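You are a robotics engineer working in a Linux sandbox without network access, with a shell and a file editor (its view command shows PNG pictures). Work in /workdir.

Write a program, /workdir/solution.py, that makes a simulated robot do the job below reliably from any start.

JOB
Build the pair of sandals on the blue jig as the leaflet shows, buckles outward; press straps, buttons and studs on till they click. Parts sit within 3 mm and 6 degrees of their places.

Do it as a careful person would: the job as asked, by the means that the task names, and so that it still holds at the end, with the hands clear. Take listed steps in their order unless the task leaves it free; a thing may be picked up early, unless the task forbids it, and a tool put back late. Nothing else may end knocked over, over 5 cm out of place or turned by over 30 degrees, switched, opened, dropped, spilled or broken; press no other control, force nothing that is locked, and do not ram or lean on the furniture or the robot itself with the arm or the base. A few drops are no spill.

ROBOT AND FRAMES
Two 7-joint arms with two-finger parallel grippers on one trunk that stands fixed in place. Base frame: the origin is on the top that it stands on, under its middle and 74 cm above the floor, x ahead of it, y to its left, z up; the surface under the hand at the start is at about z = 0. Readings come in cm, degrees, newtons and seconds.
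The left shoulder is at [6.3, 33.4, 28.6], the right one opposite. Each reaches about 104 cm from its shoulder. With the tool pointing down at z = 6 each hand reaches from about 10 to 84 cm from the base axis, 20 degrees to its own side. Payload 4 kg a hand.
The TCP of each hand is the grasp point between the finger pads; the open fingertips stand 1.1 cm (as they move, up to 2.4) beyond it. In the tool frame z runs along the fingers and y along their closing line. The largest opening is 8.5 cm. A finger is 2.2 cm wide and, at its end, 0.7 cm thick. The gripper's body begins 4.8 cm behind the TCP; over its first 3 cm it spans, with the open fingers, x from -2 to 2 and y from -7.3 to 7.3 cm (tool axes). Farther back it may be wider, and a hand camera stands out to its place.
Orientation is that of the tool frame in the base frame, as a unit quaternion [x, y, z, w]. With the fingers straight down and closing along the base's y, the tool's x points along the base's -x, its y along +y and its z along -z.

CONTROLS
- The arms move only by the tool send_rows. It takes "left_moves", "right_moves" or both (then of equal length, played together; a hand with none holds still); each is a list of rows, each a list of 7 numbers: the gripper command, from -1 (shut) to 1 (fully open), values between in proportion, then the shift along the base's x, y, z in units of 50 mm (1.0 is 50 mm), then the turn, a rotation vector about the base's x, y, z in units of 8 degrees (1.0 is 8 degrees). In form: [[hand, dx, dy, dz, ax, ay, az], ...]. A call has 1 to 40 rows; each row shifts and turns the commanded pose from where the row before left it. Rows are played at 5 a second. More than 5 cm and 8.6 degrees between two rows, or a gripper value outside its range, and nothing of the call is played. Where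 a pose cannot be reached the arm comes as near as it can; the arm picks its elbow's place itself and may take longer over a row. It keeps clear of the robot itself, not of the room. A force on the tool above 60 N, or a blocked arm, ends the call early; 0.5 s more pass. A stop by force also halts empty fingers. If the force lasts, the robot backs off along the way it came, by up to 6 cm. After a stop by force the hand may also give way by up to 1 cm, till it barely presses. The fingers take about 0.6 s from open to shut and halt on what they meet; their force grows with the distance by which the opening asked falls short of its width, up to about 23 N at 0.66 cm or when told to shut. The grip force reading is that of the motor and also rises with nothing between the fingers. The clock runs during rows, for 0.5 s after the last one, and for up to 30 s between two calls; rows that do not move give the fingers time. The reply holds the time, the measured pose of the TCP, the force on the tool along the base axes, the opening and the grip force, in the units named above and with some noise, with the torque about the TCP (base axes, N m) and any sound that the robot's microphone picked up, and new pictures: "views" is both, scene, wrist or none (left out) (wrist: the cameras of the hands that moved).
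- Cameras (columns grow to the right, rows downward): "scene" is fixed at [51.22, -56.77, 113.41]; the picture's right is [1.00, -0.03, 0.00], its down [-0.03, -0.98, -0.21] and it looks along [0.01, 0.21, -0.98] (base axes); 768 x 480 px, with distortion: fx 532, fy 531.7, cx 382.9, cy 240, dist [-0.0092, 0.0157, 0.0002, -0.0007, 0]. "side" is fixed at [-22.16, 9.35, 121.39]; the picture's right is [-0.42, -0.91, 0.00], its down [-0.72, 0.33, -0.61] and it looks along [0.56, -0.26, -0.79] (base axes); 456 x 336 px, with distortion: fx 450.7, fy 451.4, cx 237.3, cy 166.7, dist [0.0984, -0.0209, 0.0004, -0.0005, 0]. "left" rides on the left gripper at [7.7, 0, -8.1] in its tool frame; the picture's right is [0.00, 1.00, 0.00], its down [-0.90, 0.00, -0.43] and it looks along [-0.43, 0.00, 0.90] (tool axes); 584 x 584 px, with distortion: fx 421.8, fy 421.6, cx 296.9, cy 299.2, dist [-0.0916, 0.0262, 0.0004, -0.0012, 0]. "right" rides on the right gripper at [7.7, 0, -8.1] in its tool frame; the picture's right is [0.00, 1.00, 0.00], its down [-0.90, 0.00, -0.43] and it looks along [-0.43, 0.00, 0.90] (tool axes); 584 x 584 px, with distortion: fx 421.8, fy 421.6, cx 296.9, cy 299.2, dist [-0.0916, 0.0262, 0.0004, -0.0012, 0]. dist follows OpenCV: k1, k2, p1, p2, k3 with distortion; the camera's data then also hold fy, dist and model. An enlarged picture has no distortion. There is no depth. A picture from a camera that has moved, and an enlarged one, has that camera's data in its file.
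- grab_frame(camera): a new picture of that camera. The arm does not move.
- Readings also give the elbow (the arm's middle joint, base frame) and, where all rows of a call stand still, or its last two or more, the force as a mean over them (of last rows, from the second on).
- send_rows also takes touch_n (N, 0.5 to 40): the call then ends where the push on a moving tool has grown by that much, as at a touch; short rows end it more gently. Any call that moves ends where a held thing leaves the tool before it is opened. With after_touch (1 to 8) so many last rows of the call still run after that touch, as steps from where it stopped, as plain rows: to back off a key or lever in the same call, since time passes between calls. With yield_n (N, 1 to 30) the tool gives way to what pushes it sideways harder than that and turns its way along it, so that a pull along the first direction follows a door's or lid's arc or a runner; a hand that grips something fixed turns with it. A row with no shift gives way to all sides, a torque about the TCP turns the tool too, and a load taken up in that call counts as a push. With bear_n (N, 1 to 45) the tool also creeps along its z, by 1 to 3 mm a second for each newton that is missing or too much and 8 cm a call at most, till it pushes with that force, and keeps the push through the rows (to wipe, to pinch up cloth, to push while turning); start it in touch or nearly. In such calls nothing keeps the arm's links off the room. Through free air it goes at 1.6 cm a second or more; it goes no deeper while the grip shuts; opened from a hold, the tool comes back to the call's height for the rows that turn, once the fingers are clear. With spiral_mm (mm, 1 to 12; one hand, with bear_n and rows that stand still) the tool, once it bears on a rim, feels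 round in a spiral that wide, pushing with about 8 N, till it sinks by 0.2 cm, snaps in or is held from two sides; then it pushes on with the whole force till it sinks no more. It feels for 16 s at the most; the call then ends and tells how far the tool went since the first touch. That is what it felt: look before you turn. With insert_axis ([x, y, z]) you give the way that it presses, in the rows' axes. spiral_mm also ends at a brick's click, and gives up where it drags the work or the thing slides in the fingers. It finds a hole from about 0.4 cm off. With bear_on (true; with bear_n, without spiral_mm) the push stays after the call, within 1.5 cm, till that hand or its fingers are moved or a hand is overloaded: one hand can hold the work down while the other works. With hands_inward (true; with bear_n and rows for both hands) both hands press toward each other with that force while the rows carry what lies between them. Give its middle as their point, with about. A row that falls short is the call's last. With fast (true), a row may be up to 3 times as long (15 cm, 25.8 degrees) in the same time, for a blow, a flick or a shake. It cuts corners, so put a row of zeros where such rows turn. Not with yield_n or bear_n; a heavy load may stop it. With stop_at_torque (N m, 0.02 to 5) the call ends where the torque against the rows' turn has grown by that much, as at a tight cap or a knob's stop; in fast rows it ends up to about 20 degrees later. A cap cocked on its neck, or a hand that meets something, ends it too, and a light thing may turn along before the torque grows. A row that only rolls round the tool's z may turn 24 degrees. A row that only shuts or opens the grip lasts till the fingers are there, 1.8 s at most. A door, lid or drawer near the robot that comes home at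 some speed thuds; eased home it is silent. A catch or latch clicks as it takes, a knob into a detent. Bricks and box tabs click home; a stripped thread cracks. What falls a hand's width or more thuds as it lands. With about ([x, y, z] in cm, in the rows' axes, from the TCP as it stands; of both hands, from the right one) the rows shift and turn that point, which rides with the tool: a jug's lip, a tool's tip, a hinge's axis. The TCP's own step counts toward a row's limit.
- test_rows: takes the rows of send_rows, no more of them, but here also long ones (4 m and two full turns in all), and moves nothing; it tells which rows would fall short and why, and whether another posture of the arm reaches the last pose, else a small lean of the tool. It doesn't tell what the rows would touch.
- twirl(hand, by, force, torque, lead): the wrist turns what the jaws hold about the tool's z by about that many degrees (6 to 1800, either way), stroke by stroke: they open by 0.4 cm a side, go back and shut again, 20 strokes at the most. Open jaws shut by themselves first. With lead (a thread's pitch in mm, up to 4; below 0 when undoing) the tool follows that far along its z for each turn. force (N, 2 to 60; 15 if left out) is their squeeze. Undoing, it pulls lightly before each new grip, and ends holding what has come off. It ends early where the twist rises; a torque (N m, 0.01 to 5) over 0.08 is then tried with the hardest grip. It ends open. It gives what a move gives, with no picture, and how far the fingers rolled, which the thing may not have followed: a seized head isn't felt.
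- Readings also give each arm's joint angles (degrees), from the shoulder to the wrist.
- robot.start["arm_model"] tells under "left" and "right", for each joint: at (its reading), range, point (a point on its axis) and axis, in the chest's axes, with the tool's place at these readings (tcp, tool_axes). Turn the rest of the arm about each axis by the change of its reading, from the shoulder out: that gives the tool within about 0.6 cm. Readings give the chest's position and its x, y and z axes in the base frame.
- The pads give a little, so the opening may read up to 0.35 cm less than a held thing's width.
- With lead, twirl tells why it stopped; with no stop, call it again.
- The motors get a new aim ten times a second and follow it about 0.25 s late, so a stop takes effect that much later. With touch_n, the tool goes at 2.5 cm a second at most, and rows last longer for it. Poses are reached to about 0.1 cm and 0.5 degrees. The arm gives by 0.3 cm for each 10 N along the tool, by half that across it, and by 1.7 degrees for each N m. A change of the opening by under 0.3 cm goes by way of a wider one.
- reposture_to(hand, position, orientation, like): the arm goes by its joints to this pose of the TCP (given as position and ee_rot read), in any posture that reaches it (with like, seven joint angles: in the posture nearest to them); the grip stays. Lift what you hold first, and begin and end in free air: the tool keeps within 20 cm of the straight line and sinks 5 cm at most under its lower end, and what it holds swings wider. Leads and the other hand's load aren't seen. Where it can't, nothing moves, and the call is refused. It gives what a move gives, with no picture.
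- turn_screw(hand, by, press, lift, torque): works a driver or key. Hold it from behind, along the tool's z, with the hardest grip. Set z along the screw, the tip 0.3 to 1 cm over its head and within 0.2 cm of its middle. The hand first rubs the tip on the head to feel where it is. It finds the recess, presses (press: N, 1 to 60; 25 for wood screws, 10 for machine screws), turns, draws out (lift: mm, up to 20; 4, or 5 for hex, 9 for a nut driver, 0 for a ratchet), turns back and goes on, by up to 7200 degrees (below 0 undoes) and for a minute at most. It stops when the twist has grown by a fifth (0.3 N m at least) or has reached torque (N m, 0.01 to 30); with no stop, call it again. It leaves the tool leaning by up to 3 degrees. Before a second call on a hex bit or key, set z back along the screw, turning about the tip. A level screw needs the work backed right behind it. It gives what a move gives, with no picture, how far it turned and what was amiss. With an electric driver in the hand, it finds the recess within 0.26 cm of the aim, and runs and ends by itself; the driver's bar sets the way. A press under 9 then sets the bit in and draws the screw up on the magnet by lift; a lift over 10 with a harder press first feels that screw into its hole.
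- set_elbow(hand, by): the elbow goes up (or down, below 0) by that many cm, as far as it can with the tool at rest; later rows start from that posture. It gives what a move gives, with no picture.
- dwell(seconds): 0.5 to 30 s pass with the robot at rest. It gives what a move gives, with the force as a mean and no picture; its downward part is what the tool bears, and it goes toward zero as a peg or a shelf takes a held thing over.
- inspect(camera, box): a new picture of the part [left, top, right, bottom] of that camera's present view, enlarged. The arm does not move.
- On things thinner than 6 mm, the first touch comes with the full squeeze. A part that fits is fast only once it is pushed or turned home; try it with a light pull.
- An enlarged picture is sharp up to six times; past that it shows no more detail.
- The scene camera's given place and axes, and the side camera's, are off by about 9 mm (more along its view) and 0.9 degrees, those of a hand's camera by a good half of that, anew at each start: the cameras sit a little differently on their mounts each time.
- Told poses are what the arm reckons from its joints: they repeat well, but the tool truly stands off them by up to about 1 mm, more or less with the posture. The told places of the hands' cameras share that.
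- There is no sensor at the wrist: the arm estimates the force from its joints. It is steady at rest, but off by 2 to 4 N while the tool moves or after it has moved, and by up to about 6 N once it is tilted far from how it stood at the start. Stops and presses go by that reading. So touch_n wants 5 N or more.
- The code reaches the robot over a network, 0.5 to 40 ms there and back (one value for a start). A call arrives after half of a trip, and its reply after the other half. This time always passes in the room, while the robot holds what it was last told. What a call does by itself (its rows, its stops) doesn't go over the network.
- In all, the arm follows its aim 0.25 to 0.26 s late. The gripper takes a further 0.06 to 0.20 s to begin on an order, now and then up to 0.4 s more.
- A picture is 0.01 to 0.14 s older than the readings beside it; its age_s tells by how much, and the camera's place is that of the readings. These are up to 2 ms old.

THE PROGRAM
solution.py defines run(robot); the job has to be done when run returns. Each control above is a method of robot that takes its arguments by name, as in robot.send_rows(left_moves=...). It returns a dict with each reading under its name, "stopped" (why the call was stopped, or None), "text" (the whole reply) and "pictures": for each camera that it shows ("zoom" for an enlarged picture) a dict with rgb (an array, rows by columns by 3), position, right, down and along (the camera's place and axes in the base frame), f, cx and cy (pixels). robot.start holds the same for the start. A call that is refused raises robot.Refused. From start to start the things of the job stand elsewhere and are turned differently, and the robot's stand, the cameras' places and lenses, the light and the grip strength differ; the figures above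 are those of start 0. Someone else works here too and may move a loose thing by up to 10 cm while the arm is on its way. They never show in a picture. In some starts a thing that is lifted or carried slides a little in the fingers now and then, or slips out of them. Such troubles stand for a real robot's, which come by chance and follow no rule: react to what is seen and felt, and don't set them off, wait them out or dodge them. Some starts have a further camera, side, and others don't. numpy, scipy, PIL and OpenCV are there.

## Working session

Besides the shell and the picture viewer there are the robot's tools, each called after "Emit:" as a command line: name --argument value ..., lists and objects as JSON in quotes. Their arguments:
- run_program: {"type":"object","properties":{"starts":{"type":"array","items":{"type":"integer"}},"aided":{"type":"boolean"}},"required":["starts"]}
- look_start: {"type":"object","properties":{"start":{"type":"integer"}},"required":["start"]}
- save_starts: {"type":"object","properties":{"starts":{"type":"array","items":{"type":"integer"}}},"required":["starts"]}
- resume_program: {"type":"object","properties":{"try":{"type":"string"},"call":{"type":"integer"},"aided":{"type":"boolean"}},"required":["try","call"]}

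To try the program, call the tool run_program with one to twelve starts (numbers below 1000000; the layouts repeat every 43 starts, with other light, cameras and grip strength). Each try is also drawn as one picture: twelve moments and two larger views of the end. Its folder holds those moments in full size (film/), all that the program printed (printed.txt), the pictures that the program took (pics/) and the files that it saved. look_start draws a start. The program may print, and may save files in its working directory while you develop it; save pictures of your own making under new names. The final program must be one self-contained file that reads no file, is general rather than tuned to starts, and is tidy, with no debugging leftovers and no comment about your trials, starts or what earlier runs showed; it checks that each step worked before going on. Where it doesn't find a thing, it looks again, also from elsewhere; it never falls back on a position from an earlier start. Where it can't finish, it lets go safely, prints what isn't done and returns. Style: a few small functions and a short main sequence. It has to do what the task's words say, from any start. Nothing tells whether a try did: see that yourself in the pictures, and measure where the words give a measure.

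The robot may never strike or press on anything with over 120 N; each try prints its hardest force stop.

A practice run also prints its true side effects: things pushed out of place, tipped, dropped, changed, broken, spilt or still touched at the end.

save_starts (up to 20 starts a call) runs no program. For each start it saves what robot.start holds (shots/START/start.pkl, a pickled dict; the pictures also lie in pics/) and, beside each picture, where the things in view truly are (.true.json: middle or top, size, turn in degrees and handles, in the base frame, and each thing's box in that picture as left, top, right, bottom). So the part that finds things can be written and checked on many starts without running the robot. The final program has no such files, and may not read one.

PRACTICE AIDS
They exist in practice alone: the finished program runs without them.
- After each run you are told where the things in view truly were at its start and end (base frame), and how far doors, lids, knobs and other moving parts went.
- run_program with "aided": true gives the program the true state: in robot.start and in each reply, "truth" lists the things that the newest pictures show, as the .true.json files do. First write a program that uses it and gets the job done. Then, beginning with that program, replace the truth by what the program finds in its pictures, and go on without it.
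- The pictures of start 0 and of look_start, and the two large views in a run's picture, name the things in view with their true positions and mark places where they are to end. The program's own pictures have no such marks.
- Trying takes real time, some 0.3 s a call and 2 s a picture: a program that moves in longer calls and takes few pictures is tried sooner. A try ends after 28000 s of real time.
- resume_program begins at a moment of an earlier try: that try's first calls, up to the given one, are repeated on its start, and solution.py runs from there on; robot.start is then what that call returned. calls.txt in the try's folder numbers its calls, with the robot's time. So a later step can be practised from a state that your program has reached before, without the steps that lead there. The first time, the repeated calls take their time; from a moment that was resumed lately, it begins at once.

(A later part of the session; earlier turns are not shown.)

```bash
cd /workdir && wc -l src/*.py && cat src/a_shapes.py
```

```text
  324 src/a_shapes.py
  267 src/b_vision.py
  167 src/c_arm.py
  149 src/d_bench.py
  219 src/e_know.py
  202 src/f_plan.py
  250 src/g_work.py
  117 src/z_dev.py
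 1695 total
"""Build a pair of sandals on the blue jig, in the order that the leaflet shows.

Lengths are in cm and angles in degrees. A pose is a 4 x 4 matrix, in the base frame
unless its name says otherwise.
"""
from contextlib import suppress
from dataclasses import dataclass, field, replace
from functools import cached_property, lru_cache
from itertools import islice, product, takewhile
from operator import itemgetter

import cv2
import numpy as np
from numpy.linalg import inv, norm
from scipy.interpolate import CubicSpline
from scipy.ndimage import gaussian_filter1d
from scipy.optimize import least_squares
from scipy.spatial import KDTree
from scipy.spatial.distance import cdist
from scipy.spatial.transform import Rotation

X, Y, Z = np.eye(3)


class Setback(Exception):
    """A step did not work out as it was tried."""


# ---------------------------------------------------------------- geometry

def frame(shift=(0, 0, 0), turn=(0, 0, 0)):
    """The pose with this origin and this rotation vector."""
    pose = np.eye(4)
    pose[:3, :3] = cv2.Rodrigues(np.radians(turn))[0]
    pose[:3, 3] = shift
    return pose


def apply(pose, points):
    return np.asarray(points) @ pose[:3, :3].T + pose[:3, 3]


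def origin(pose):
    return pose[:3, 3]


def turn_of(pose):
    return Rotation.from_matrix(pose[:3, :3]).as_rotvec(degrees=True)


def lean(pose):
    """How far a pose's z axis is from pointing straight up."""
    return np.degrees(np.arccos(np.clip(pose[2, 2], -1, 1)))


def slant(pose):
    """How far a pose's z axis is from pointing straight down."""
    return 180 - lean(pose)


def raised(pose, height):
    return frame(height * Z) @ pose


def unit(vectors):
    return vectors / (norm(vectors, axis=-1, keepdims=True) + 1e-12)


def heading(angle):
    return np.array([np.cos(np.radians(angle)), np.sin(np.radians(angle)), 0])


def block(low, high):
    return np.array(list(product(*zip(low, high))), float)


def circle(radius, centre, count=32):
    return np.array([centre + radius * heading(a) for a in np.arange(count) * 360 / count])


def lathe(*profile):
    """The corners of a round body, from pairs of radius and height."""
    return np.vstack([circle(radius, height * Z) for radius, height in profile])


def smooth_loop(points, height, count):
    points = np.vstack([points, points[:1]])
    run = np.r_[0, np.cumsum(norm(np.diff(points, axis=0), axis=1))]
    spline = CubicSpline(run, points, bc_type='periodic')
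    return np.c_[spline(np.linspace(0, run[-1], count, endpoint=False)), np.full(count, height)]


# ---------------------------------------------------------------- the parts

@dataclass
class Grip:
    """Where the fingers take a part, in the part's own frame."""
    point: tuple            # midway between the spots that the pads bear on
    angle: float            # heading of the closing line
    width: float
    depth: float            # how far below the point the fingertips reach
    span: float = 0.0       # over what length the pads have to bear
    risk: float = 0.0       # a cost for grips that are second choice
    mounts: bool = True     # False: good only for bringing the part nearer


@dataclass(eq=False)
class Shape:
    """A kind of thing. Its frame lies under it, y toward the toe, x outward on the right foot."""
    name: str
    colour: str
    solids: list                # convex pieces, as their corners
    rims: np.ndarray = None     # edges of a flat top; without them the silhouette is used
    grips: list = field(default_factory=list)
    period: float = 360         # a turn by this much changes nothing
    levels: tuple = (0.0,)      # heights at which it is laid out
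    buckle: np.ndarray = None

    @cached_property
    def credible(self):
        """The least support at which a close look counts as having found the thing."""
        return 0.4 if self.buckle is not None else 0.55 if self.period == 360 else 0.68

    @cached_property
    def corners(self):
        return np.vstack(self.solids)

    @cached_property
    def centre(self):
        return (self.corners.min(0) + self.corners.max(0)) / 2

    @cached_property
    def size(self):
        return np.ptp(self.corners, axis=0)

    @cached_property
    def boxes(self):
        """Low and high corners of boxes that cover the thing and the space under it as it is laid out."""
        pieces = [self.corners] if self.rims is None else self.solids
        return np.array([[piece.min(0) - self.levels[0] * Z, piece.max(0)] for piece in pieces])

    @cached_property
    def mirrored(self):
        flip = np.array([-1, 1, 1])
        return replace(
            self, name=self.name.replace('right', 'left'),
            solids=[solid * flip for solid in self.solids],
            rims=None if self.rims is None else self.rims * np.r_[flip, flip, 1],
            grips=[replace(g, point=g.point * flip, angle=-g.angle) for g in self.grips],
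            buckle=None if self.buckle is None else self.buckle * flip)


def rim(loop, wall=0.0, offset=0.0):
    """Rows of point, outward normal and depth of like-coloured wall; holes run clockwise."""
    outward = unit(np.cross(np.roll(loop, -1, 0) - np.roll(loop, 1, 0), Z))
    return np.c_[loop + offset * outward, outward, np.full(len(loop), wall)]


def oblong(centre, width, length, spacing):
    corners = centre + np.array([[1, -1, 0], [1, 1, 0], [-1, 1, 0], [-1, -1, 0]]) * [width / 2, length / 2, 0]
    return np.vstack([np.linspace(a, b, round(norm(b - a) / spacing), endpoint=False)
                      for a, b in zip(corners, np.roll(corners, -1, 0))])


def slabs(loop):
    """Convex slices of the body under a flat outline."""
    cuts = loop[:, 1].max() * np.sin(np.radians(range(-90, 91, 20)))
    tops = [loop[(loop[:, 1] > a - 0.2) & (loop[:, 1] < b + 0.2)] for a, b in zip(cuts, cuts[1:])]
    return [np.vstack([top, top * [1, 1, 0]]) for top in tops]


def section(centre, across, along, width, thickness=0.35, bevel=0.09):
    """The bevelled cross-section of a strap."""
    return np.array([centre + i * (thickness / 2 - a) * across + j * (width / 2 - b) * along
                     for i, j, (a, b) in product((1, -1), (1, -1), ((bevel, 0), (0, bevel)))])


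def band(path, along, width):
    across = unit(np.cross(np.gradient(path, axis=0), along))
    cuts = [section(point, normal, along, width) for point, normal in zip(path, across)]
    return [np.vstack(pair) for pair in zip(cuts, cuts[1:])]


def leg(foot, across, along, width, height):
    return np.vstack([section(foot, across, along, width - 0.18, 0.18, 0.04),
                      section(foot + 0.25 * Z, across, along, width),
                      section(foot + height * Z, across, along, width)])


def half_oval(power):
    angle = np.linspace(0, np.pi, 19)
    radius = (abs(np.cos(angle)) ** power + np.sin(angle) ** power) ** (-1 / power)
    return radius * np.cos(angle), radius * np.sin(angle)


JIG_LINE = np.array([
    [0.09, -8.59], [1.61, -8.28], [2.64, -7.29], [3.13, -5.2], [3.12, -2.8], [3.34, -0.41], [3.81, 1.99],
    [4.01, 3.82], [3.58, 6.1], [2.59, 7.97], [1.03, 8.99], [-0.65, 9.23], [-2.28, 8.56], [-3.34, 6.9],
    [-3.69, 4.71], [-3.48, 2.62], [-2.92, 0.22], [-2.76, -2.19], [-2.84, -4.89], [-2.5, -7.12], [-1.45, -8.26]])
SOLE_LINE = np.array([
    [-0.15, -9.02], [1.43, -8.71], [2.49, -7.68], [2.97, -5.55], [2.97, -3.14], [3.19, -0.76], [3.68, 1.64],
    [3.88, 3.47], [3.5, 5.77], [2.53, 7.67], [0.97, 8.76], [-0.76, 9.01], [-2.45, 8.34], [-3.5, 6.62],
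    [-3.85, 4.42], [-3.64, 2.33], [-3.08, -0.08], [-2.94, -2.49], [-3.03, -5.19], [-2.75, -7.43], [-1.72, -8.65]])
BED_LINE = np.array([
    [-0.05, -8.05], [1.17, -7.76], [1.8, -6.91], [2.02, -5.4], [2.03, -3.4], [2.18, -1.2], [2.56, 0.71],
    [2.98, 3.2], [2.66, 5.48], [1.85, 7.05], [0.8, 7.83], [-0.6, 8.05], [-1.8, 7.55], [-2.52, 6.29],
    [-2.83, 4.3], [-2.59, 2.3], [-2.05, 0.11], [-1.91, -2.2], [-2.0, -4.6], [-1.97, -6.6], [-1.35, -7.72]])
SLOTS = [(-3.236, 4.518), (3.252, 3.694), (-2.412, -0.274), (2.496, -1.095), (-2.433, -4.824), (2.388, -5.341)]
POCKET = np.array([-0.005, -5.87, 0])


def jig_shape():
    line = smooth_loop(JIG_LINE + [6, 0], 1.0, 90)
    rims = [rim(loop[::way], offset=-0.118) for loop in (line, line * [-1, 1, 1]) for way in (1, -1)]
    rims.append(rim(oblong([0, 0.25, 0.86], 24.6, 22.6, 1.5), wall=0.86))
    return Shape('jig', 'blue', [block((-12.3, -11.05, 0), (12.3, 11.55, 1.0))], np.vstack(rims))


def sole_shape():
    loop = smooth_loop(SOLE_LINE, 1.7, 200)
    slots = [oblong([x, y, 1.7], 0.46, 1.6, 0.12) for x, y in SLOTS] + [oblong([-0.035, -8.381, 1.7], 1.3, 0.46, 0.12)]
    rims = np.vstack([rim(loop - 0.05 * Z)] + [rim(slot[::-1]) for slot in slots])
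    grips = [Grip((0.02, y, 1.15), 0, 6.1, 0.55) for y in (-3, -4.3)]
    grips.append(Grip((0, 3.95, 1.15), -7, 7.8, 0.55, risk=150, mounts=False))
    grips += [replace(grip, point=grip.point + 0.3 * Z, depth=0.25, risk=grip.risk + 120) for grip in grips]
    return Shape('right sole', 'white', slabs(loop), rims, grips)


def footbed_shape():
    loop = smooth_loop(BED_LINE, 0.6, 240)
    x, y = loop[:, 0], loop[:, 1]
    loop[:, 0] = np.clip(x, np.where(y < 0.85, -2.01, x), np.where(y < 0, 2.19, np.inf))
    holes = circle(1.19, POCKET + 0.6 * Z, 48), circle(0.37, [-0.24, 6.51, 0.6], 16)
    rims = np.vstack([rim(loop, 0.6)] + [rim(hole[::-1], 0.6) for hole in holes])
    grips = [Grip((0.04, -3.4, 0.45), 0, 4.15, 0.3), Grip((0.07, 3.75, 0.45), -9, 5.9, 0.3, risk=100, mounts=False)]
    return Shape('right footbed', 'teal', slabs(loop), rims, grips, levels=(1.7, 0.0))


def arch_shape(name, half_span, crown, post):
    x, z = half_oval(2.66)
    x, z = np.r_[1, x, -1], np.r_[1.35, 1.73 + (crown - 1.73) * z, 1.35]
    foot = np.array([half_span, -0.405, 0])
    solids = band(np.outer(x, foot) + np.outer(z, Z), Y, 1.8)
    solids += [leg(foot, X, Y, 1.48, 1.35), leg(-foot, X, Y, 1.48, 1.35), lathe((0.7, crown), (0.7, crown + 0.25)),
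               lathe((0.24, crown + 0.25), (0.24, post - 0.2), (0.17, post))]
    skew = np.degrees(np.arctan2(foot[1], foot[0]))
    grips = [Grip((0.14, 0, 1.95), 0, 2 * half_span + 0.61, 0.65),
             Grip((0, 0, crown - 0.1), 90 + skew, 1.8, 0.7, risk=20, mounts=False)]
    grips += [Grip((0, 0, crown + 0.7), a, 0.48, 0.25, risk=150, mounts=False) for a in range(0, 180, 6)]
    return Shape(name, 'pink', solids, grips=grips, buckle=foot + [0.25, 0, 1.95])


def heel_shape():
    x, y = half_oval(2.14)
    foot, back = np.array([2.42, -0.26, 0]), np.array([-0.015, -3.3, 0])
    path = np.vstack([foot + 0.75 * Y, np.c_[2.41 * x, -0.64 - 2.66 * y, 0 * x], 0.75 * Y - foot]) + 4.4 * Z
    solids = band(path, Z, 1.6) + [leg(foot, X, Y, 1.48, 4.4), leg(-foot, X, Y, 1.48, 4.4), leg(back, Y, X, 1.18, 4.4)]
    grips = [Grip((0.14, -0.2, 4.4), 0, 5.44, 1.6)]
    grips += [Grip(path[k], 10 - 10 * k, 0.5, 0.6, risk=100, mounts=False) for k in (6, 8, 10, 12, 14, 16, 19)]
    return Shape('right heel strap', 'pink', solids, grips=grips, buckle=foot + [0.25, 0, 4.4])


def flower_shape(name, colour, reach, petal):
    leaf = lathe((petal, 0), (petal, 0.29), (petal - 0.14, 0.48))
    solids = [leaf + reach * heading(a) for a in range(0, 360, 60)] + [lathe((reach, 0), (reach, 0.48))]
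    grips = [Grip(0.2 * Z, a, np.sqrt(3) * reach + 2 * petal, 0.15, reach + 0.3) for a in (30, 90, 150)]
    grips += [Grip(0.2 * Z, a, 2 * reach + 2 * petal, 0.15, risk=120) for a in (0, 60, 120)]
    return Shape(name, colour, solids, grips=grips, period=60, levels=(1.7, 0.0))


def round_shape(name, colour, grip_height, *profile):
    width = 2 * max(radius for radius, _ in profile)
    grips = [Grip(grip_height * Z, a, width, 0.25) for a in range(0, 180, 15)]
    return Shape(name, colour, [lathe(*profile)], grips=grips, period=30)


def cap_shape(name, colour, radius):
    return round_shape(name, colour, 0.55, (radius, 0), (radius, 0.85), (0.83 * radius, 1.08), (0.3 * radius, 1.21))


def pair(shape):
    return shape.mirrored, shape


WALL = Shape('wall', 'green', [block((-150, 0, 0), (150, 30, 150))], rim(oblong([0, 50, 0], 100, 100, 3))[-31:-1])
LEAFLET = Shape('leaflet', 'white', [block((-22.3, 0, -18), (22.3, 31, 0))], rim(oblong([0, 15.5, 0], 44.6, 31, 3)))
JIG = jig_shape()
SOLES = pair(sole_shape())
CUSHION = round_shape('heel cushion', 'amber', 1.0, (1.0, 0), (1.105, 0.25), (1.105, 1.13), (0.5, 1.29))
FOOTBEDS = pair(footbed_shape())
HEEL_STRAPS = pair(heel_shape())
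MIDDLE_STRAPS = pair(arch_shape('right middle strap', 2.465, 5.77, 6.7))
TOE_STRAPS = pair(arch_shape('right toe strap', 3.255, 4.27, 6.2))
ARCHES = MIDDLE_STRAPS + TOE_STRAPS
LARGE_FLOWER = flower_shape('large flower', 'white', 1.08, 0.625)
SMALL_FLOWER = flower_shape('small flower', 'purple', 0.745, 0.437)
BUTTONS = cap_shape('yellow button', 'amber', 0.7), cap_shape('green button', 'green', 0.7)
STUDS = cap_shape('yellow stud', 'amber', 1.0), cap_shape('green stud', 'green', 1.0)
PARTS = [*SOLES, CUSHION, *FOOTBEDS, *HEEL_STRAPS, *MIDDLE_STRAPS, *TOE_STRAPS,
         LARGE_FLOWER, SMALL_FLOWER, *BUTTONS, *STUDS]


@dataclass(eq=False)
class Thing:
    shape: Shape
    pose: np.ndarray
    support: float = 0.0        # the share of its edges that were found where they belong
    examined: bool = False

    @property
    def centre(self):
        return apply(self.pose, self.shape.centre)

    @property
    def corners(self):
        return apply(self.pose, self.shape.corners)

    def turned(self, turn):
        return replace(self, pose=frame(self.centre, turn) @ frame(-self.centre) @ self.pose)

    def leaning(self, angle):
        return self.turned((lean(self.pose) - angle) * unit(np.cross(self.pose[:3, 2], Z)))
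```

```bash
cd /workdir && cat src/b_vision.py
```

```text
# ---------------------------------------------------------------- seeing

CAMERA_MOUNT = frame((7.7, 0, -8.1), -25.5 * Y) @ frame(turn=90 * Z)
ON_TABLE, ANYHOW = (2, 2, 0, 0, 0, 20), (1, 1, 1, 15, 15, 15)
HUES = {'pink': (312, 358), 'amber': (20, 72), 'green': (95, 152),
        'teal': (156, 188), 'blue': (192, 230), 'purple': (248, 304)}
PATCH_LEVELS = {'white': (0.78,), 'amber': (0.38, 0.85), 'green': (0.38, 0.85)}     # the higher leaves out wood and felt


def sample(image, pixels):
    """The image's values at these pixels; NaN outside of it."""
    grid = pixels.reshape(len(pixels), -1, 2).astype(np.float32)
    values = cv2.remap(image, grid, None, cv2.INTER_LINEAR, borderValue=np.nan)
    return values.reshape(pixels.shape[:-1] + image.shape[2:])


def paint(image, pixels, value):
    hull = cv2.convexHull(np.clip(16 * pixels, -3e5, 3e5).round().astype(np.int32))
    cv2.fillConvexPoly(image, hull, float(value), shift=4)


def colour_gains(rgb):
    """Factors that make the table grey."""
    pixels = rgb[::4, ::4].reshape(-1, 3) + 1.0
    pixels = pixels[(pixels.max(1) > 70) & (pixels.max(1) < 240)]
    dullness = pixels.min(1) / pixels.max(1)
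    grey = np.median(unit(pixels[dullness >= np.median(dullness)]), axis=0)
    return grey.mean() / grey


class View:
    """An undistorted picture, the pose of its camera and the fingers that stand before it."""

    def __init__(self, picture, arm=None):
        rgb = np.asarray(picture['rgb'])
        self.gains = arm.gains if arm and arm.gains is not None else colour_gains(rgb)
        self.rgb = cv2.GaussianBlur((rgb * self.gains / 255).astype(np.float32), (0, 0), 0.8)
        self.focal = picture['f']
        self.middle = np.array([picture['cx'], picture['cy']]) - 0.5
        axes = np.array([picture['right'], picture['down'], picture['along']], float).T
        self.tool = frame(np.add(picture['position'], arm.offset if arm else 0), turn_of(axes)) @ inv(CAMERA_MOUNT)
        self.fingers = [apply(self.tool, piece) for piece in finger_blocks(arm.gap)] if arm else []
        self.arm, self.channels = arm, {}

    @property
    def pose(self):
        return self.tool @ (self.arm.mount if self.arm else CAMERA_MOUNT)

    def project(self, points):
        local = apply(inv(self.pose), points)
        return self.middle + self.focal * local[..., :2] / np.maximum(local[..., 2:], 0.5)

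    def on_level(self, pixels, height):
        rays = np.insert((pixels - self.middle) / self.focal, 2, 1, axis=-1) @ self.pose[:3, :3].T
        return origin(self.pose) + rays * (height - self.pose[2, 3]) / np.minimum(rays[..., 2:], -0.01)

    def scale(self, point):
        """Pixels to the cm at this point."""
        return self.focal / max(apply(inv(self.pose), point)[2], 1)

    def blank(self, value=0):
        return np.full(self.rgb.shape[:2], value, np.float32)

    def channel(self, colour):
        """How much each pixel has this colour, from 0 to 1."""
        if colour not in self.channels:
            hue, saturation, value = cv2.split(cv2.cvtColor(self.rgb, cv2.COLOR_RGB2HSV))
            if colour == 'white':
                share = value * np.clip(1.1 - 2 * saturation, 0, 1)
                share = np.clip(share / np.percentile(share, 99.7), 0, 1)
            else:
                low, high = HUES[colour]
                off = abs((hue - (low + high) / 2 + 180) % 360 - 180) - (high - low) / 2
                share = (np.clip(0.5 - off / 8, 0, 1) * np.clip((saturation - 0.08) / 0.55, 0, 1)
                         * np.clip(saturation * value / 0.06 - 0.5, 0, 1))
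            self.channels[colour] = share.astype(np.float32)
        return self.channels[colour]


class Sight:
    """A view in one colour, with what the fingers and the other things hide in it."""

    def __init__(self, view, colour, others=()):
        self.view, self.image, self.levels = view, view.channel(colour), PATCH_LEVELS.get(colour, (0.38,))
        self.height, self.alike = view.blank(-9), view.blank()
        pieces = [(apply(thing.pose, solid), thing.shape.colour) for thing in others for solid in thing.shape.solids]
        for piece, tint in sorted(pieces, key=lambda entry: entry[0][:, 2].max()):
            pixels = view.project(piece)
            paint(self.height, pixels, piece[:, 2].max())
            paint(self.alike, pixels, tint == colour)
        for finger in view.fingers:
            paint(self.height, view.project(finger), 99)
        self.height, self.alike = (cv2.dilate(image, np.ones((7, 7))) for image in (self.height, self.alike))

    def rim_points(self, thing):
        rims = thing.shape.rims
        points, outward = apply(thing.pose, rims[:, :3]), rims[:, 3:6] @ thing.pose[:3, :3].T
        wall_shows = ((origin(self.view.pose) - points) * outward).sum(1) > 0
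        points = points - np.outer(rims[:, 6] * wall_shows, thing.pose[:3, 2])
        ahead = points + 0.01 * np.cross(outward, thing.pose[:3, 2])
        return points, unit(self.view.project(ahead) - self.view.project(points))[:, ::-1] * [1, -1]

    def silhouette_points(self, thing):
        own, points, normals = self.view.blank(-99), [], []
        spacing = max(1.5, 0.08 * self.view.scale(thing.centre))
        for piece in sorted((apply(thing.pose, solid) for solid in thing.shape.solids), key=lambda p: p[:, 2].max()):
            pixels = self.view.project(piece)
            paint(own, pixels, piece[:, 2].max())
            ring = cv2.convexHull(pixels.astype(np.float32), returnPoints=False)[:, 0]
            ring = np.r_[ring, ring[0]]
            sides = np.diff(pixels[ring], axis=0)
            run = np.r_[0, np.cumsum(norm(sides, axis=1))]
            index, part = np.divmod(np.interp(np.arange(0, run[-1], spacing), run, np.arange(len(run))), 1)
            index, part = index.astype(int), part[:, None]
            points.append(piece[ring[index]] * (1 - part) + piece[ring[index + 1]] * part)
            normals.append(unit(sides[index])[:, ::-1] * [1, -1])
        points, normals = np.vstack(points), np.vstack(normals)
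        outer = sample(own - self.height, self.view.project(points) + 1.5 * normals) < -0.01
        return points[outer], normals[outer]

    def contour(self, thing):
        """The points of the thing's outline that should show, and their normals in the picture."""
        points, normals = self.silhouette_points(thing) if thing.shape.rims is None else self.rim_points(thing)
        if len(points) == 0:
            return points, normals
        pixels = self.view.project(points) + 2 * normals
        shows = (sample(self.height, pixels) < points[:, 2] + 0.1) & (sample(self.alike, pixels) < 0.5)
        return points[shows], normals[shows]

    def edges(self, thing, reach):
        """Outline points, for each the plane from the camera through the nearest edge, and if there is one."""
        points, normals = self.contour(thing)
        if len(points) == 0:
            return points, points, np.zeros(0, bool)
        view = self.view
        reach = max(reach * view.scale(thing.centre), 3)
        step = max(reach / 20, 0.7)
        offsets = step * np.arange(-22, 23)
        pixels = view.project(points)
        profiles = sample(self.image, pixels[:, None] + normals[:, None] * offsets[:, None])
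        fall = np.nan_to_num(-gaussian_filter1d(profiles, max(1, 1.3 / step), order=1)) * max(1, 1.5 / step)
        peaks = (fall[:, 1:-1] >= fall[:, :-2]) & (fall[:, 1:-1] > fall[:, 2:]) & (abs(offsets[1:-1]) <= reach)
        merit = np.minimum(fall[:, 1:-1], 0.12) * (peaks & (fall[:, 1:-1] > 0.03)) / (1 + 2 * (offsets[1:-1] / reach) ** 2)
        rows, best = np.arange(len(points)), merit.argmax(1) + 1
        before, at, after = (fall[rows, best + k] for k in (-1, 0, 1))
        shift = offsets[best] + step * np.clip((before - after) / (2 * (before - 2 * at + after) - 1e-9), -1, 1)
        found = (pixels + normals * shift[:, None] - view.middle) / view.focal
        planes = unit(np.c_[normals, -(normals * found).sum(1)]) @ view.pose[:3, :3].T
        return points, planes, merit.max(1) > 0

    def support(self, thing):
        """The share of the thing's outline at which the picture has an edge."""
        tolerance = max(0.05, 1.0 / self.view.scale(thing.centre))
        points, planes, found = self.edges(thing, 2 * tolerance)
        near = abs(((points - origin(self.view.pose)) * planes).sum(1)) < tolerance
        return (found & near).sum() / max(len(points), 12)

    def blobs(self, *levels):
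        """Patches of the colour that no known thing explains: mask, middle pixel and area in cm²."""
        unexplained = (self.view.rgb.max(2) > 0.28) & (self.alike < 0.5) & (self.height < 99)
        for level in levels or self.levels:
            count, labels, stats, middles = cv2.connectedComponentsWithStats(np.uint8(unexplained & (self.image > level)))
            for k in range(1, count):
                area = stats[k, cv2.CC_STAT_AREA] / self.view.scale(self.view.on_level(middles[k], 1)) ** 2
                if area > 0.6 and stats[k, cv2.CC_STAT_AREA] > 25:
                    yield (labels == k).astype(np.float32), middles[k], area


def fit(thing, sights, slack, reach, axes=np.eye(4)):
    """The thing, moved till its outline lies on the edges in the pictures.

    slack tells how far it is likely to be off: along the given axes, then about them.
    A seventh unknown lets the outline swell or shrink a little, as light and colour make it seem to.
    """
    pivot = frame(thing.centre, turn_of(axes))
    start, twist = inv(pivot) @ thing.pose, np.zeros(7)
    stiffness = 1 / (np.r_[slack, 0.03] + 1e-4) ** 2
    for span in np.geomspace(reach, 0.1, 6):
        normal, pull = np.diag(stiffness), -stiffness * twist
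        for sight in sights:
            points, planes, found = sight.edges(thing, span)
            misses = ((points - origin(sight.view.pose)) * planes).sum(1) + twist[6]
            levers = np.radians(np.cross(points - thing.centre, planes))
            slopes = np.c_[planes @ axes[:3, :3], levers @ axes[:3, :3], np.ones(len(points))]
            blur = max(span / 3, 0.7 / sight.view.scale(thing.centre))
            weights = found / (1 + (misses / blur) ** 2) * 3e4 / max(len(points), 30)
            normal += slopes.T * weights @ slopes
            pull -= slopes.T * weights @ misses
        twist += np.linalg.solve(normal, pull)
        thing = replace(thing, pose=pivot @ frame(twist[:3], twist[3:6]) @ start)
    return replace(thing, support=min(sight.support(thing) for sight in sights))


def fit_both(thing, sights, slack, reach):
    """A fit to several views, whose support allows for small errors in the cameras' places."""
    thing = fit(thing, sights, slack, reach)
    return replace(thing, support=min(fit(thing, [sight], (0.05, 0.05, 0, 0, 0, 0), 0.12).support for sight in sights))


def overlay(view, shape, lie, mask, middle):
    """The shape laid over a patch as it lies in this pose, and how well it covers the patch."""
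    thing = Thing(shape, lie)
    thing.pose = frame(view.on_level(middle, thing.centre[2]) - thing.centre) @ lie
    zoom = 56 / (norm(shape.size) * view.scale(thing.centre))
    warp = np.c_[zoom * np.eye(2), 48 - zoom * middle]
    patch, stencil = cv2.warpAffine(mask, warp, (96, 96)), np.zeros((64, 64), np.float32)
    pixels = 32 + zoom * (view.project(thing.corners) - middle)
    for piece in np.split(pixels, np.cumsum([len(solid) for solid in shape.solids])[:-1]):
        paint(stencil, piece, 1)
    _, shared, _, corner = cv2.minMaxLoc(cv2.matchTemplate(patch, stencil, cv2.TM_CCORR))
    spot = view.on_level(middle + (np.array(corner) - 16) / zoom, thing.centre[2])
    return Thing(shape, frame(spot - thing.centre) @ thing.pose, shared / (patch.sum() + stencil.sum() - shared))


def best_of(things, count):
    return sorted(things, key=lambda thing: -thing.support)[:count]


def recognise(sight, shapes):
    """For each patch in a sight, the upright thing of these shapes that explains it best."""
    for mask, middle, area in sight.blobs():
        guesses = []
        for shape in shapes:
            for level in shape.levels if 0.04 < area / norm(shape.size) ** 2 < 0.75 else ():
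                turns = range(0, 180 if shape in ARCHES else shape.period, 10 if shape.period > 30 else 30)
                ring = [overlay(sight.view, shape, frame(level * Z, a * Z), mask, middle) for a in turns]
                guesses += [b for a, b, c in zip(np.roll(ring, 1), ring, np.roll(ring, -1))
                            if b.support >= max(a.support, c.support, 0.2)]
        guesses = best_of(guesses, 8)
        fits = [fit(guess, [sight], ON_TABLE, norm(guess.shape.size) / 16)
                for guess in guesses if guess.support > max(0.75 * guesses[0].support, 0.35)]
        if guesses:
            yield max(fits or guesses, key=lambda t: t.support - 0.15 * abs(t.pose[2, 3] - t.shape.levels[0]))


def crossing(views, points):
    """Where the rays from the views' cameras through these points come nearest to each other."""
    eyes = [origin(view.pose) for view in views]
    across = [np.eye(3) - np.outer(ray, ray) for ray in unit(np.subtract(points, eyes))]
    return np.linalg.lstsq(sum(across), sum(a @ eye for a, eye in zip(across, eyes)), rcond=None)[0]


def all_lies(shape):
    """A coarse choice of the ways in which a thing may lie after a fall."""
    for tip in (0, 45, 90, 135, 180) if shape.rims is None else (0, 20):
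        for spin in range(0, 180 if shape in ARCHES else shape.period, 45) if tip % 180 else [0]:
            for yaw in range(0, 360 if tip % 180 else shape.period, 20):
                yield frame(turn=yaw * Z) @ frame(turn=tip * X) @ frame(turn=spin * Z)


def recognise_fallen(sights, shapes, level):
    """Things that might explain the largest patch of two sights, however high and askew they lie."""
    views = [sight.view for sight in sights]
    patches = [max(sight.blobs(level), key=lambda blob: blob[2], default=None) for sight in sights]

    def laid(thing):
        both = [overlay(view, thing.shape, thing.pose, *patch[:2]) for view, patch in zip(views, patches)]
        shift = np.clip(crossing(views, [one.centre for one in both]) - both[0].centre, -8, 8)
        return Thing(thing.shape, frame(shift) @ both[0].pose, np.mean([one.support for one in both]))

    guesses = [laid(Thing(shape, lie)) for shape in shapes if None not in patches for lie in all_lies(shape)]
    for count, step in (24, 16), (12, 8):
        turns = step * np.vstack([np.zeros(3), np.eye(3), -np.eye(3), unit(block((-1, -1, -1), (1, 1, 1)))])
        guesses = [best_of([laid(guess.turned(turn)) for turn in turns], 1)[0] for guess in best_of(guesses, count)]
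    return [fit(guess, sights, ANYHOW, norm(guess.shape.size) / 14) for guess in guesses]
```

```bash
cd /workdir && cat src/c_arm.py src/d_bench.py
```

```text
# ---------------------------------------------------------------- the arms

UPPER_ARM, FOREARM, HAND = 42.08, 31.43, 30.95
JOINT_LOW = np.array([-105, -40, -180, 8, -165, -113, -168])
JOINT_HIGH = np.array([105, 115, 180, 142, 165, 113, 168])
REST = np.array([0, 0, 0, 62, 0, 110, 0])
WIDE_OPEN = 8.5


def fingertip(gap):
    """How far the fingertips stand beyond the TCP."""
    return np.sqrt(5.75 ** 2 - (gap / 2 - 0.55) ** 2) - 3.3


def finger_blocks(gap):
    """Pads, their backing and the knuckles, in the tool frame."""
    tip, inner = fingertip(gap), gap / 2
    one = [block((-1.1, inner, tip - 3.75), (1.1, inner + 0.7, tip)),
           block((-1.1, inner + 0.3, tip - 4.2), (1.1, inner + 1.4, tip - 0.65)),
           block((-1.9, inner + 0.3, -7.8), (1.9, inner + 3.1, tip - 4.2))]
    return one + [piece * [1, -1, 1] for piece in one]


@lru_cache(maxsize=None)
def hand_points(gap):
    """Points all over the hand, in the tool frame, and the room that each wants around it."""
    body = [block((-2, -6.3, -9.5), (2, 6.3, -4.8)), block((-5.2, -3.8, -17), (4, 3.8, -8)),
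            block((6.4, -2.2, -11.3), (9.8, 2.2, -8)), block((4, -4.5, -16.3), (7.8, 4.5, -13.5))]
    rows = []
    for pieces, spacing, room in ((finger_blocks(gap), 1.2, 0.3), (body, 2.5, 0.8)):
        for piece in pieces:
            ticks = [np.linspace(a, b, int((b - a) / spacing) + 2) for a, b in zip(piece.min(0), piece.max(0))]
            rows += [(*point, room) for point in product(*ticks)]
    return np.array(rows)


class Arm:
    """One arm with its gripper and camera."""

    def __init__(self, robot, name):
        self.robot, self.name, self.reply = robot, name, robot.start
        side = 1 if name == 'left' else -1
        self.signs = np.array([-side, 1, side, 1, side, 1, side])
        self.shoulder = np.array([6, 33 * side, 28.57])
        self.lens = robot.start['pictures'][name]
        self.offset = origin(self.tool) - origin(View(self.lens).tool)
        self.mount, self.gains = CAMERA_MOUNT, None
        self.aim, self.opening = self.tool, WIDE_OPEN       # as last commanded
        self.berth = -12 * side                             # the first joint's angle while it waits
        self.load = None                                    # the held part, in the tool frame
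        self.clicks = 0                                     # joints heard to snap, less those heard to pop

    def reading(self, key):
        return np.array(self.reply[f'{self.name}_{key}'], float)

    @property
    def tool(self):
        return frame(self.reading('position'), Rotation.from_quat(self.reading('ee_rot')).as_rotvec(degrees=True))

    @property
    def gap(self):
        return float(np.clip(self.reading('finger_gap'), 0, WIDE_OPEN))

    @property
    def joints(self):
        return self.reading('joint angles') * self.signs

    @property
    def parked(self):
        """The raised posture in which the arm waits."""
        return np.r_[self.berth, REST[1:6], np.clip(self.joints[6], -150, 150)]

    @property
    def empty(self):
        return self.gap < 0.15 or 'left the tool' in str(self.reply['stopped'])

    def posture(self, tool):
        """The joint angles for a tool pose with the elbow up, or None where it is out of reach."""
        wrist = apply(tool, -HAND * Z) - self.shoulder
        bend = np.arccos(np.clip((wrist @ wrist - UPPER_ARM ** 2 - FOREARM ** 2) / (2 * UPPER_ARM * FOREARM), -1, 1))
        pitch = np.arccos(unit(wrist)[2]) - np.arctan2(FOREARM * np.sin(bend), UPPER_ARM + FOREARM * np.cos(bend))
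        swing, pitch, bend = np.degrees([np.arctan2(wrist[1], wrist[0]), pitch, bend])
        rest = frame(turn=-(pitch + bend) * Y) @ frame(turn=-swing * Z) @ tool
        twist, nod, roll = np.degrees([np.arctan2(rest[1, 2], rest[0, 2]), np.arccos(np.clip(rest[2, 2], -1, 1)),
                                       np.arctan2(-rest[2, 1], rest[2, 0])])
        if abs(twist) > 110:
            twist, nod, roll = twist % 360 - 180, -nod, roll % 360 - 180
        joints = np.array([swing, pitch, 0, bend, twist, nod, roll])
        return joints if np.all((joints > JOINT_LOW) & (joints < JOINT_HIGH)) else None

    def skeleton(self, joints):
        """The tool pose at these joint angles, and balls (place, radius) that cover the links."""
        link, places = frame(self.shoulder), [self.shoulder * [1, 1, 0], self.shoulder]
        for k, length in enumerate((UPPER_ARM, FOREARM, HAND / 2)):
            link = link @ frame(turn=joints[2 * k] * Z) @ frame(turn=joints[2 * k + 1] * Y) @ frame(length * Z)
            places.append(origin(link))
        balls = np.vstack([np.linspace(a, b, 8) for a, b in zip(places, places[1:])])
        return link @ frame(HAND / 2 * Z, (joints[6] + 180) * Z), np.c_[balls, np.repeat([5, 6.5, 6, 5], 8)]

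    def note(self, reply, aim):
        """Take in the reply to a move; True if the move ran to its end."""
        self.reply, heard = reply, str(reply.get('heard', ''))
        self.aim = self.tool if reply['stopped'] else aim
        self.clicks += heard.count('snap') - heard.count('pop')
        if self.load and self.empty:
            raise Setback(f'the {self.load.shape.name} slipped out of the fingers')
        return not reply['stopped']

    def swing(self, joints, halvings=1):
        """Go by the joints to this posture."""
        tool, _ = self.skeleton(joints)
        try:
            reply = self.robot.reposture_to(
                hand=self.name, position=origin(tool).tolist(), like=(joints * self.signs).tolist(),
                orientation=Rotation.from_matrix(tool[:3, :3]).as_quat().tolist())
            if not self.note(reply, tool):
                raise Setback(f'the {self.name} arm met something')
        except self.robot.Refused as refusal:
            if halvings == 0:
                raise Setback(f'the {self.name} arm finds no way') from refusal
            for stop in (self.joints + joints) / 2, joints:
                self.swing(stop, halvings - 1)

    def slide(self, *goals, pace=2.0, **options):
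        """Go straight from one tool pose to the next, by at most pace cm a row; True if nothing stopped it."""
        steps = []
        for start, goal in zip((self.aim, *goals), goals):
            way = np.r_[origin(goal) - origin(start), turn_of(goal @ inv(start))]
            count = int(max(norm(way[:3]) / pace, norm(way[3:]) / 7)) + 1
            steps += [way / count / [5, 5, 5, 8, 8, 8]] * count
        rows = np.insert(steps + [np.zeros(6)], 0, 2 * self.opening / WIDE_OPEN - 1, axis=1).tolist()
        return all(self.note(self.robot.send_rows(**{f'{self.name}_moves': rows[k:k + 40]}, **options), goals[-1])
                   for k in range(0, len(rows), 40))

    def lower(self, depth, touch):
        """Go slowly straight down, till the push has grown by touch newtons."""
        start = self.aim
        self.slide(raised(start, -depth), pace=0.15, touch_n=touch)
        if "row's line" in str(self.reply['stopped']):
            self.aim = raised(start, (self.tool - start)[2, 3])

    def press(self, done, limit):
        """Push down little by little till done() or the push reaches the limit, then ease off."""
        for _ in range(16):
            if done() or self.reading('contact_force')[2] > limit:
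                break
            self.lower(0.09, 20)
        self.slide(raised(self.aim, (self.tool - self.aim)[2, 3]))

    def open_to(self, opening):
        self.opening = min(opening, WIDE_OPEN)
        self.slide(self.aim)

    def picture(self, point, width):
        """A view from the hand's camera of about this width around a point."""
        lens, side = self.lens, len(self.lens['rgb'])
        local = apply(inv(self.tool @ self.mount), point)
        ray = local[:2] / local[2]
        middle = [lens['cx'], lens['cy']] + lens['f'] * ray * (1 + lens['dist'][0] * min(ray @ ray, 1))
        size = int(np.clip(lens['f'] * width / local[2], side / 6, side))
        left, top = np.clip(middle - size / 2, 0, side - size).astype(int).tolist()
        reply = self.robot.inspect(camera=self.name, box=[left, top, left + size, top + size])
        view = View(reply['pictures']['zoom'], self)
        self.gains = view.gains
        return view


# ---------------------------------------------------------------- the workbench

POLE = [Thing(Shape('camera pole', 'black', [block(low, high)]), np.eye(4)) for low, high in (
    ((-4.3, -4.3, 0), (4.3, 4.3, 5)), ((-3, -3, 0), (3, 3, 10)),
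    ((-11, -2.7, 9), (7.2, 2.7, 12)), ((-3, -2, 12), (2, 2, 100)))]
DICE = np.random.default_rng(0)
CARRY_HEIGHT = 10.5
TIGHTEST = -0.35        # the least room that will do; the balls' radii hold a margin


def room_around(balls, things):
    """How far the balls (place, radius) stay from the boxes round the things; below 0 where they cut in."""
    room = np.inf
    for thing in things if len(balls) else ():
        local = thing.pose[:3, :3].T @ (balls[:, :3] - origin(thing.pose)).T
        low, high = thing.shape.boxes.transpose(1, 2, 0)[..., None]
        beyond = np.maximum(low - local[:, None], local[:, None] - high)
        gaps = norm(np.maximum(beyond, 0), axis=0) + np.minimum(beyond.max(0), 0)
        room = min(room, (gaps - balls[:, 3]).min())
    return room


def balls_of(thing):
    return np.insert(thing.corners[::len(thing.shape.corners) // 80 + 1], 3, 0.3, axis=1)


def strain(joints):
    """A cost that grows near the joints' limits, with the elbow drawn back and with the wrist straight."""
    spare = np.minimum(joints - JOINT_LOW, JOINT_HIGH - joints)
    return 3 * (np.maximum(12 - spare, 0).sum() + max(-joints[1], 0) + max(15 - abs(joints[5]), 0))


def detours(start, goal):
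    """Lists of postures from start to goal: direct, with the arm drawn up more and more, and then at random."""
    def drawn(joints, share, scatter=0):
        toward = (REST - joints) * [0, 1, 1, 1, 1, 1, 0] + DICE.normal(size=7) * scatter * [2, 1, 0, 1, 2, 1, 3]
        return np.clip(joints + share * toward, JOINT_LOW, JOINT_HIGH)

    yield [goal]
    for share in 0.2, 0.5, 1:
        yield [drawn((start + goal) / 2, share), goal]
        yield [drawn(start, share), drawn(goal, share), goal]
    for first, second in DICE.uniform(0.1, 1, (80, 2)):
        yield [drawn(start, first, 20), drawn(goal, second, 20), goal]
        yield [drawn(start, first / 2, 30), drawn(start, 1), drawn(goal, 1), drawn(goal, second / 2, 30), goal]


class Bench:
    """Both arms and all that is known to stand around them."""

    def __init__(self, robot):
        self.robot = robot
        self.arms = [Arm(robot, 'left'), Arm(robot, 'right')]
        self.jig, self.fixtures, self.loose, self.mounted = None, list(POLE), [], []
        self.clutter = np.zeros((0, 3))     # points where the table is not bare
        self.balked = []                    # pick-ups that failed

    @property
    def clicks(self):
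        return sum(arm.clicks for arm in self.arms)

    def things(self, *without):
        return [thing for thing in self.loose + self.mounted if thing not in without]

    def sight(self, view, thing, *extra):
        """What the view shows of one thing among the others."""
        return Sight(view, thing.shape.colour, POLE[:3] + self.things(thing) + list(extra))

    def other(self, arm):
        return self.arms[arm is self.arms[0]]

    def choose_berth(self, arm):
        """Let an arm wait turned aside if the jig lies before it, as far as the walls allow."""
        before_it = abs(self.jig.centre[1] - arm.shoulder[1]) < 18
        for outward in range(50 if before_it else -12, -60, -10):
            arm.berth = outward * np.sign(arm.shoulder[1])
            if room_around(arm.skeleton(arm.parked)[1][16:], self.fixtures) > 6:
                break

    def clearance(self, arm, joints, gap=WIDE_OPEN, load=None, ignore=()):
        """The least room that the arm, with a load in its tool frame, has to spare in a posture."""
        tool, links = arm.skeleton(joints)
        hand = hand_points(round(gap, 1))
        hand = np.c_[apply(tool, hand[:, :3]), hand[:, 3]]
        if load:
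            hand = np.vstack([hand, balls_of(Thing(load.shape, tool @ load.pose))])
        balls = np.vstack([hand, links[12:]])
        near = [t for t in self.things(*ignore) if norm(origin(t.pose - tool)) < 18 + t.shape.size.max() * 0.7]
        idle = self.other(arm).skeleton(self.other(arm).parked)[1]
        return min(room_around(balls, self.fixtures), room_around(balls[balls[:, 2] < 12] + [0, 0, 0.3, 0], near),
                   (cdist(balls[:, :3], idle[:, :3]) - idle[:, 3] - balls[:, 3:]).min(),
                   cdist(hand[:, :3], links[:12, :3]).min() - 5.3, balls[balls[:, 3] > 0.5, 2].min() - 0.8)

    def route(self, arm, goal):
        """Postures that lead to the goal past the things in the way."""
        def room_at(joints):
            return self.clearance(arm, joints, arm.gap, arm.load)

        enough = 0.9 * min(1.5, room_at(arm.joints), room_at(goal)) - 0.1
        best_room, best = min(enough, 0) - 0.2, None
        for stops in detours(arm.joints, goal):
            way = [np.linspace(a, b, int(abs(b - a).max() / 12) + 5) for a, b in zip([arm.joints] + stops, stops)]
            rooms = list(takewhile(lambda room: room > best_room, map(room_at, DICE.permutation(np.vstack(way)))))
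            if len(rooms) == sum(map(len, way)):
                best_room, best = min(rooms), stops
            if best_room > enough:
                break
        if best is None:
            raise Setback(f'the {arm.name} arm has no free way')
        return best

    def travel(self, arm, joints):
        """Take the arm through free air to a posture, with the other arm out of the way; gently with a load."""
        self.park(self.other(arm))
        for stop in self.route(arm, joints):
            if arm.load:
                arm.slide(*[arm.skeleton(between)[0] for between in np.linspace(arm.joints, stop, 7)[1:]])
            arm.swing(stop)

    def park(self, arm):
        if abs(arm.joints - arm.parked).max() > 8:
            for stop in self.route(arm, arm.parked):
                arm.swing(stop)

    def effort(self, arm, joints):
        """The cost of going to a posture from where the arms are."""
        idle = self.other(arm)
        return abs(joints - arm.joints).max() + abs(idle.joints - idle.parked).max() + strain(joints)

    def look(self, point, width, distance, dislike, arms=None):
        """Go and look at a point. dislike rates an aim: a pose at the camera with z toward the point."""
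        options = []
        for lean, bearing, roll in product((5, 20, 35, 50), range(0, 360, 30), range(0, 360, 30)):
            aim = frame(point, lean * heading(bearing)) @ frame(distance * Z, 180 * heading(roll / 2))
            for arm in arms or self.arms:
                joints = arm.posture(aim @ frame(turn=17 * Y) @ frame(-origin(arm.mount)))
                if joints is not None:
                    options.append((dislike(aim) + self.effort(arm, joints), arm, joints, origin(aim)))
        columns = np.vstack([arm.skeleton(REST)[1][:12, :3] for arm in self.arms])
        for _, arm, joints, eye in sorted(options, key=lambda option: option[0])[:300]:
            ray = np.linspace(point, eye, 20)[2 if width < 40 else 14:]
            in_view = room_around(np.insert(ray, 3, 1.5, axis=1), self.fixtures) > 0 and cdist(ray, columns).min() > 6.5
            if in_view and self.clearance(arm, joints) > 2.5:
                with suppress(Setback):
                    self.travel(arm, joints)
                    return arm.picture(point, width)
        raise Setback('there is no place to look from')
```

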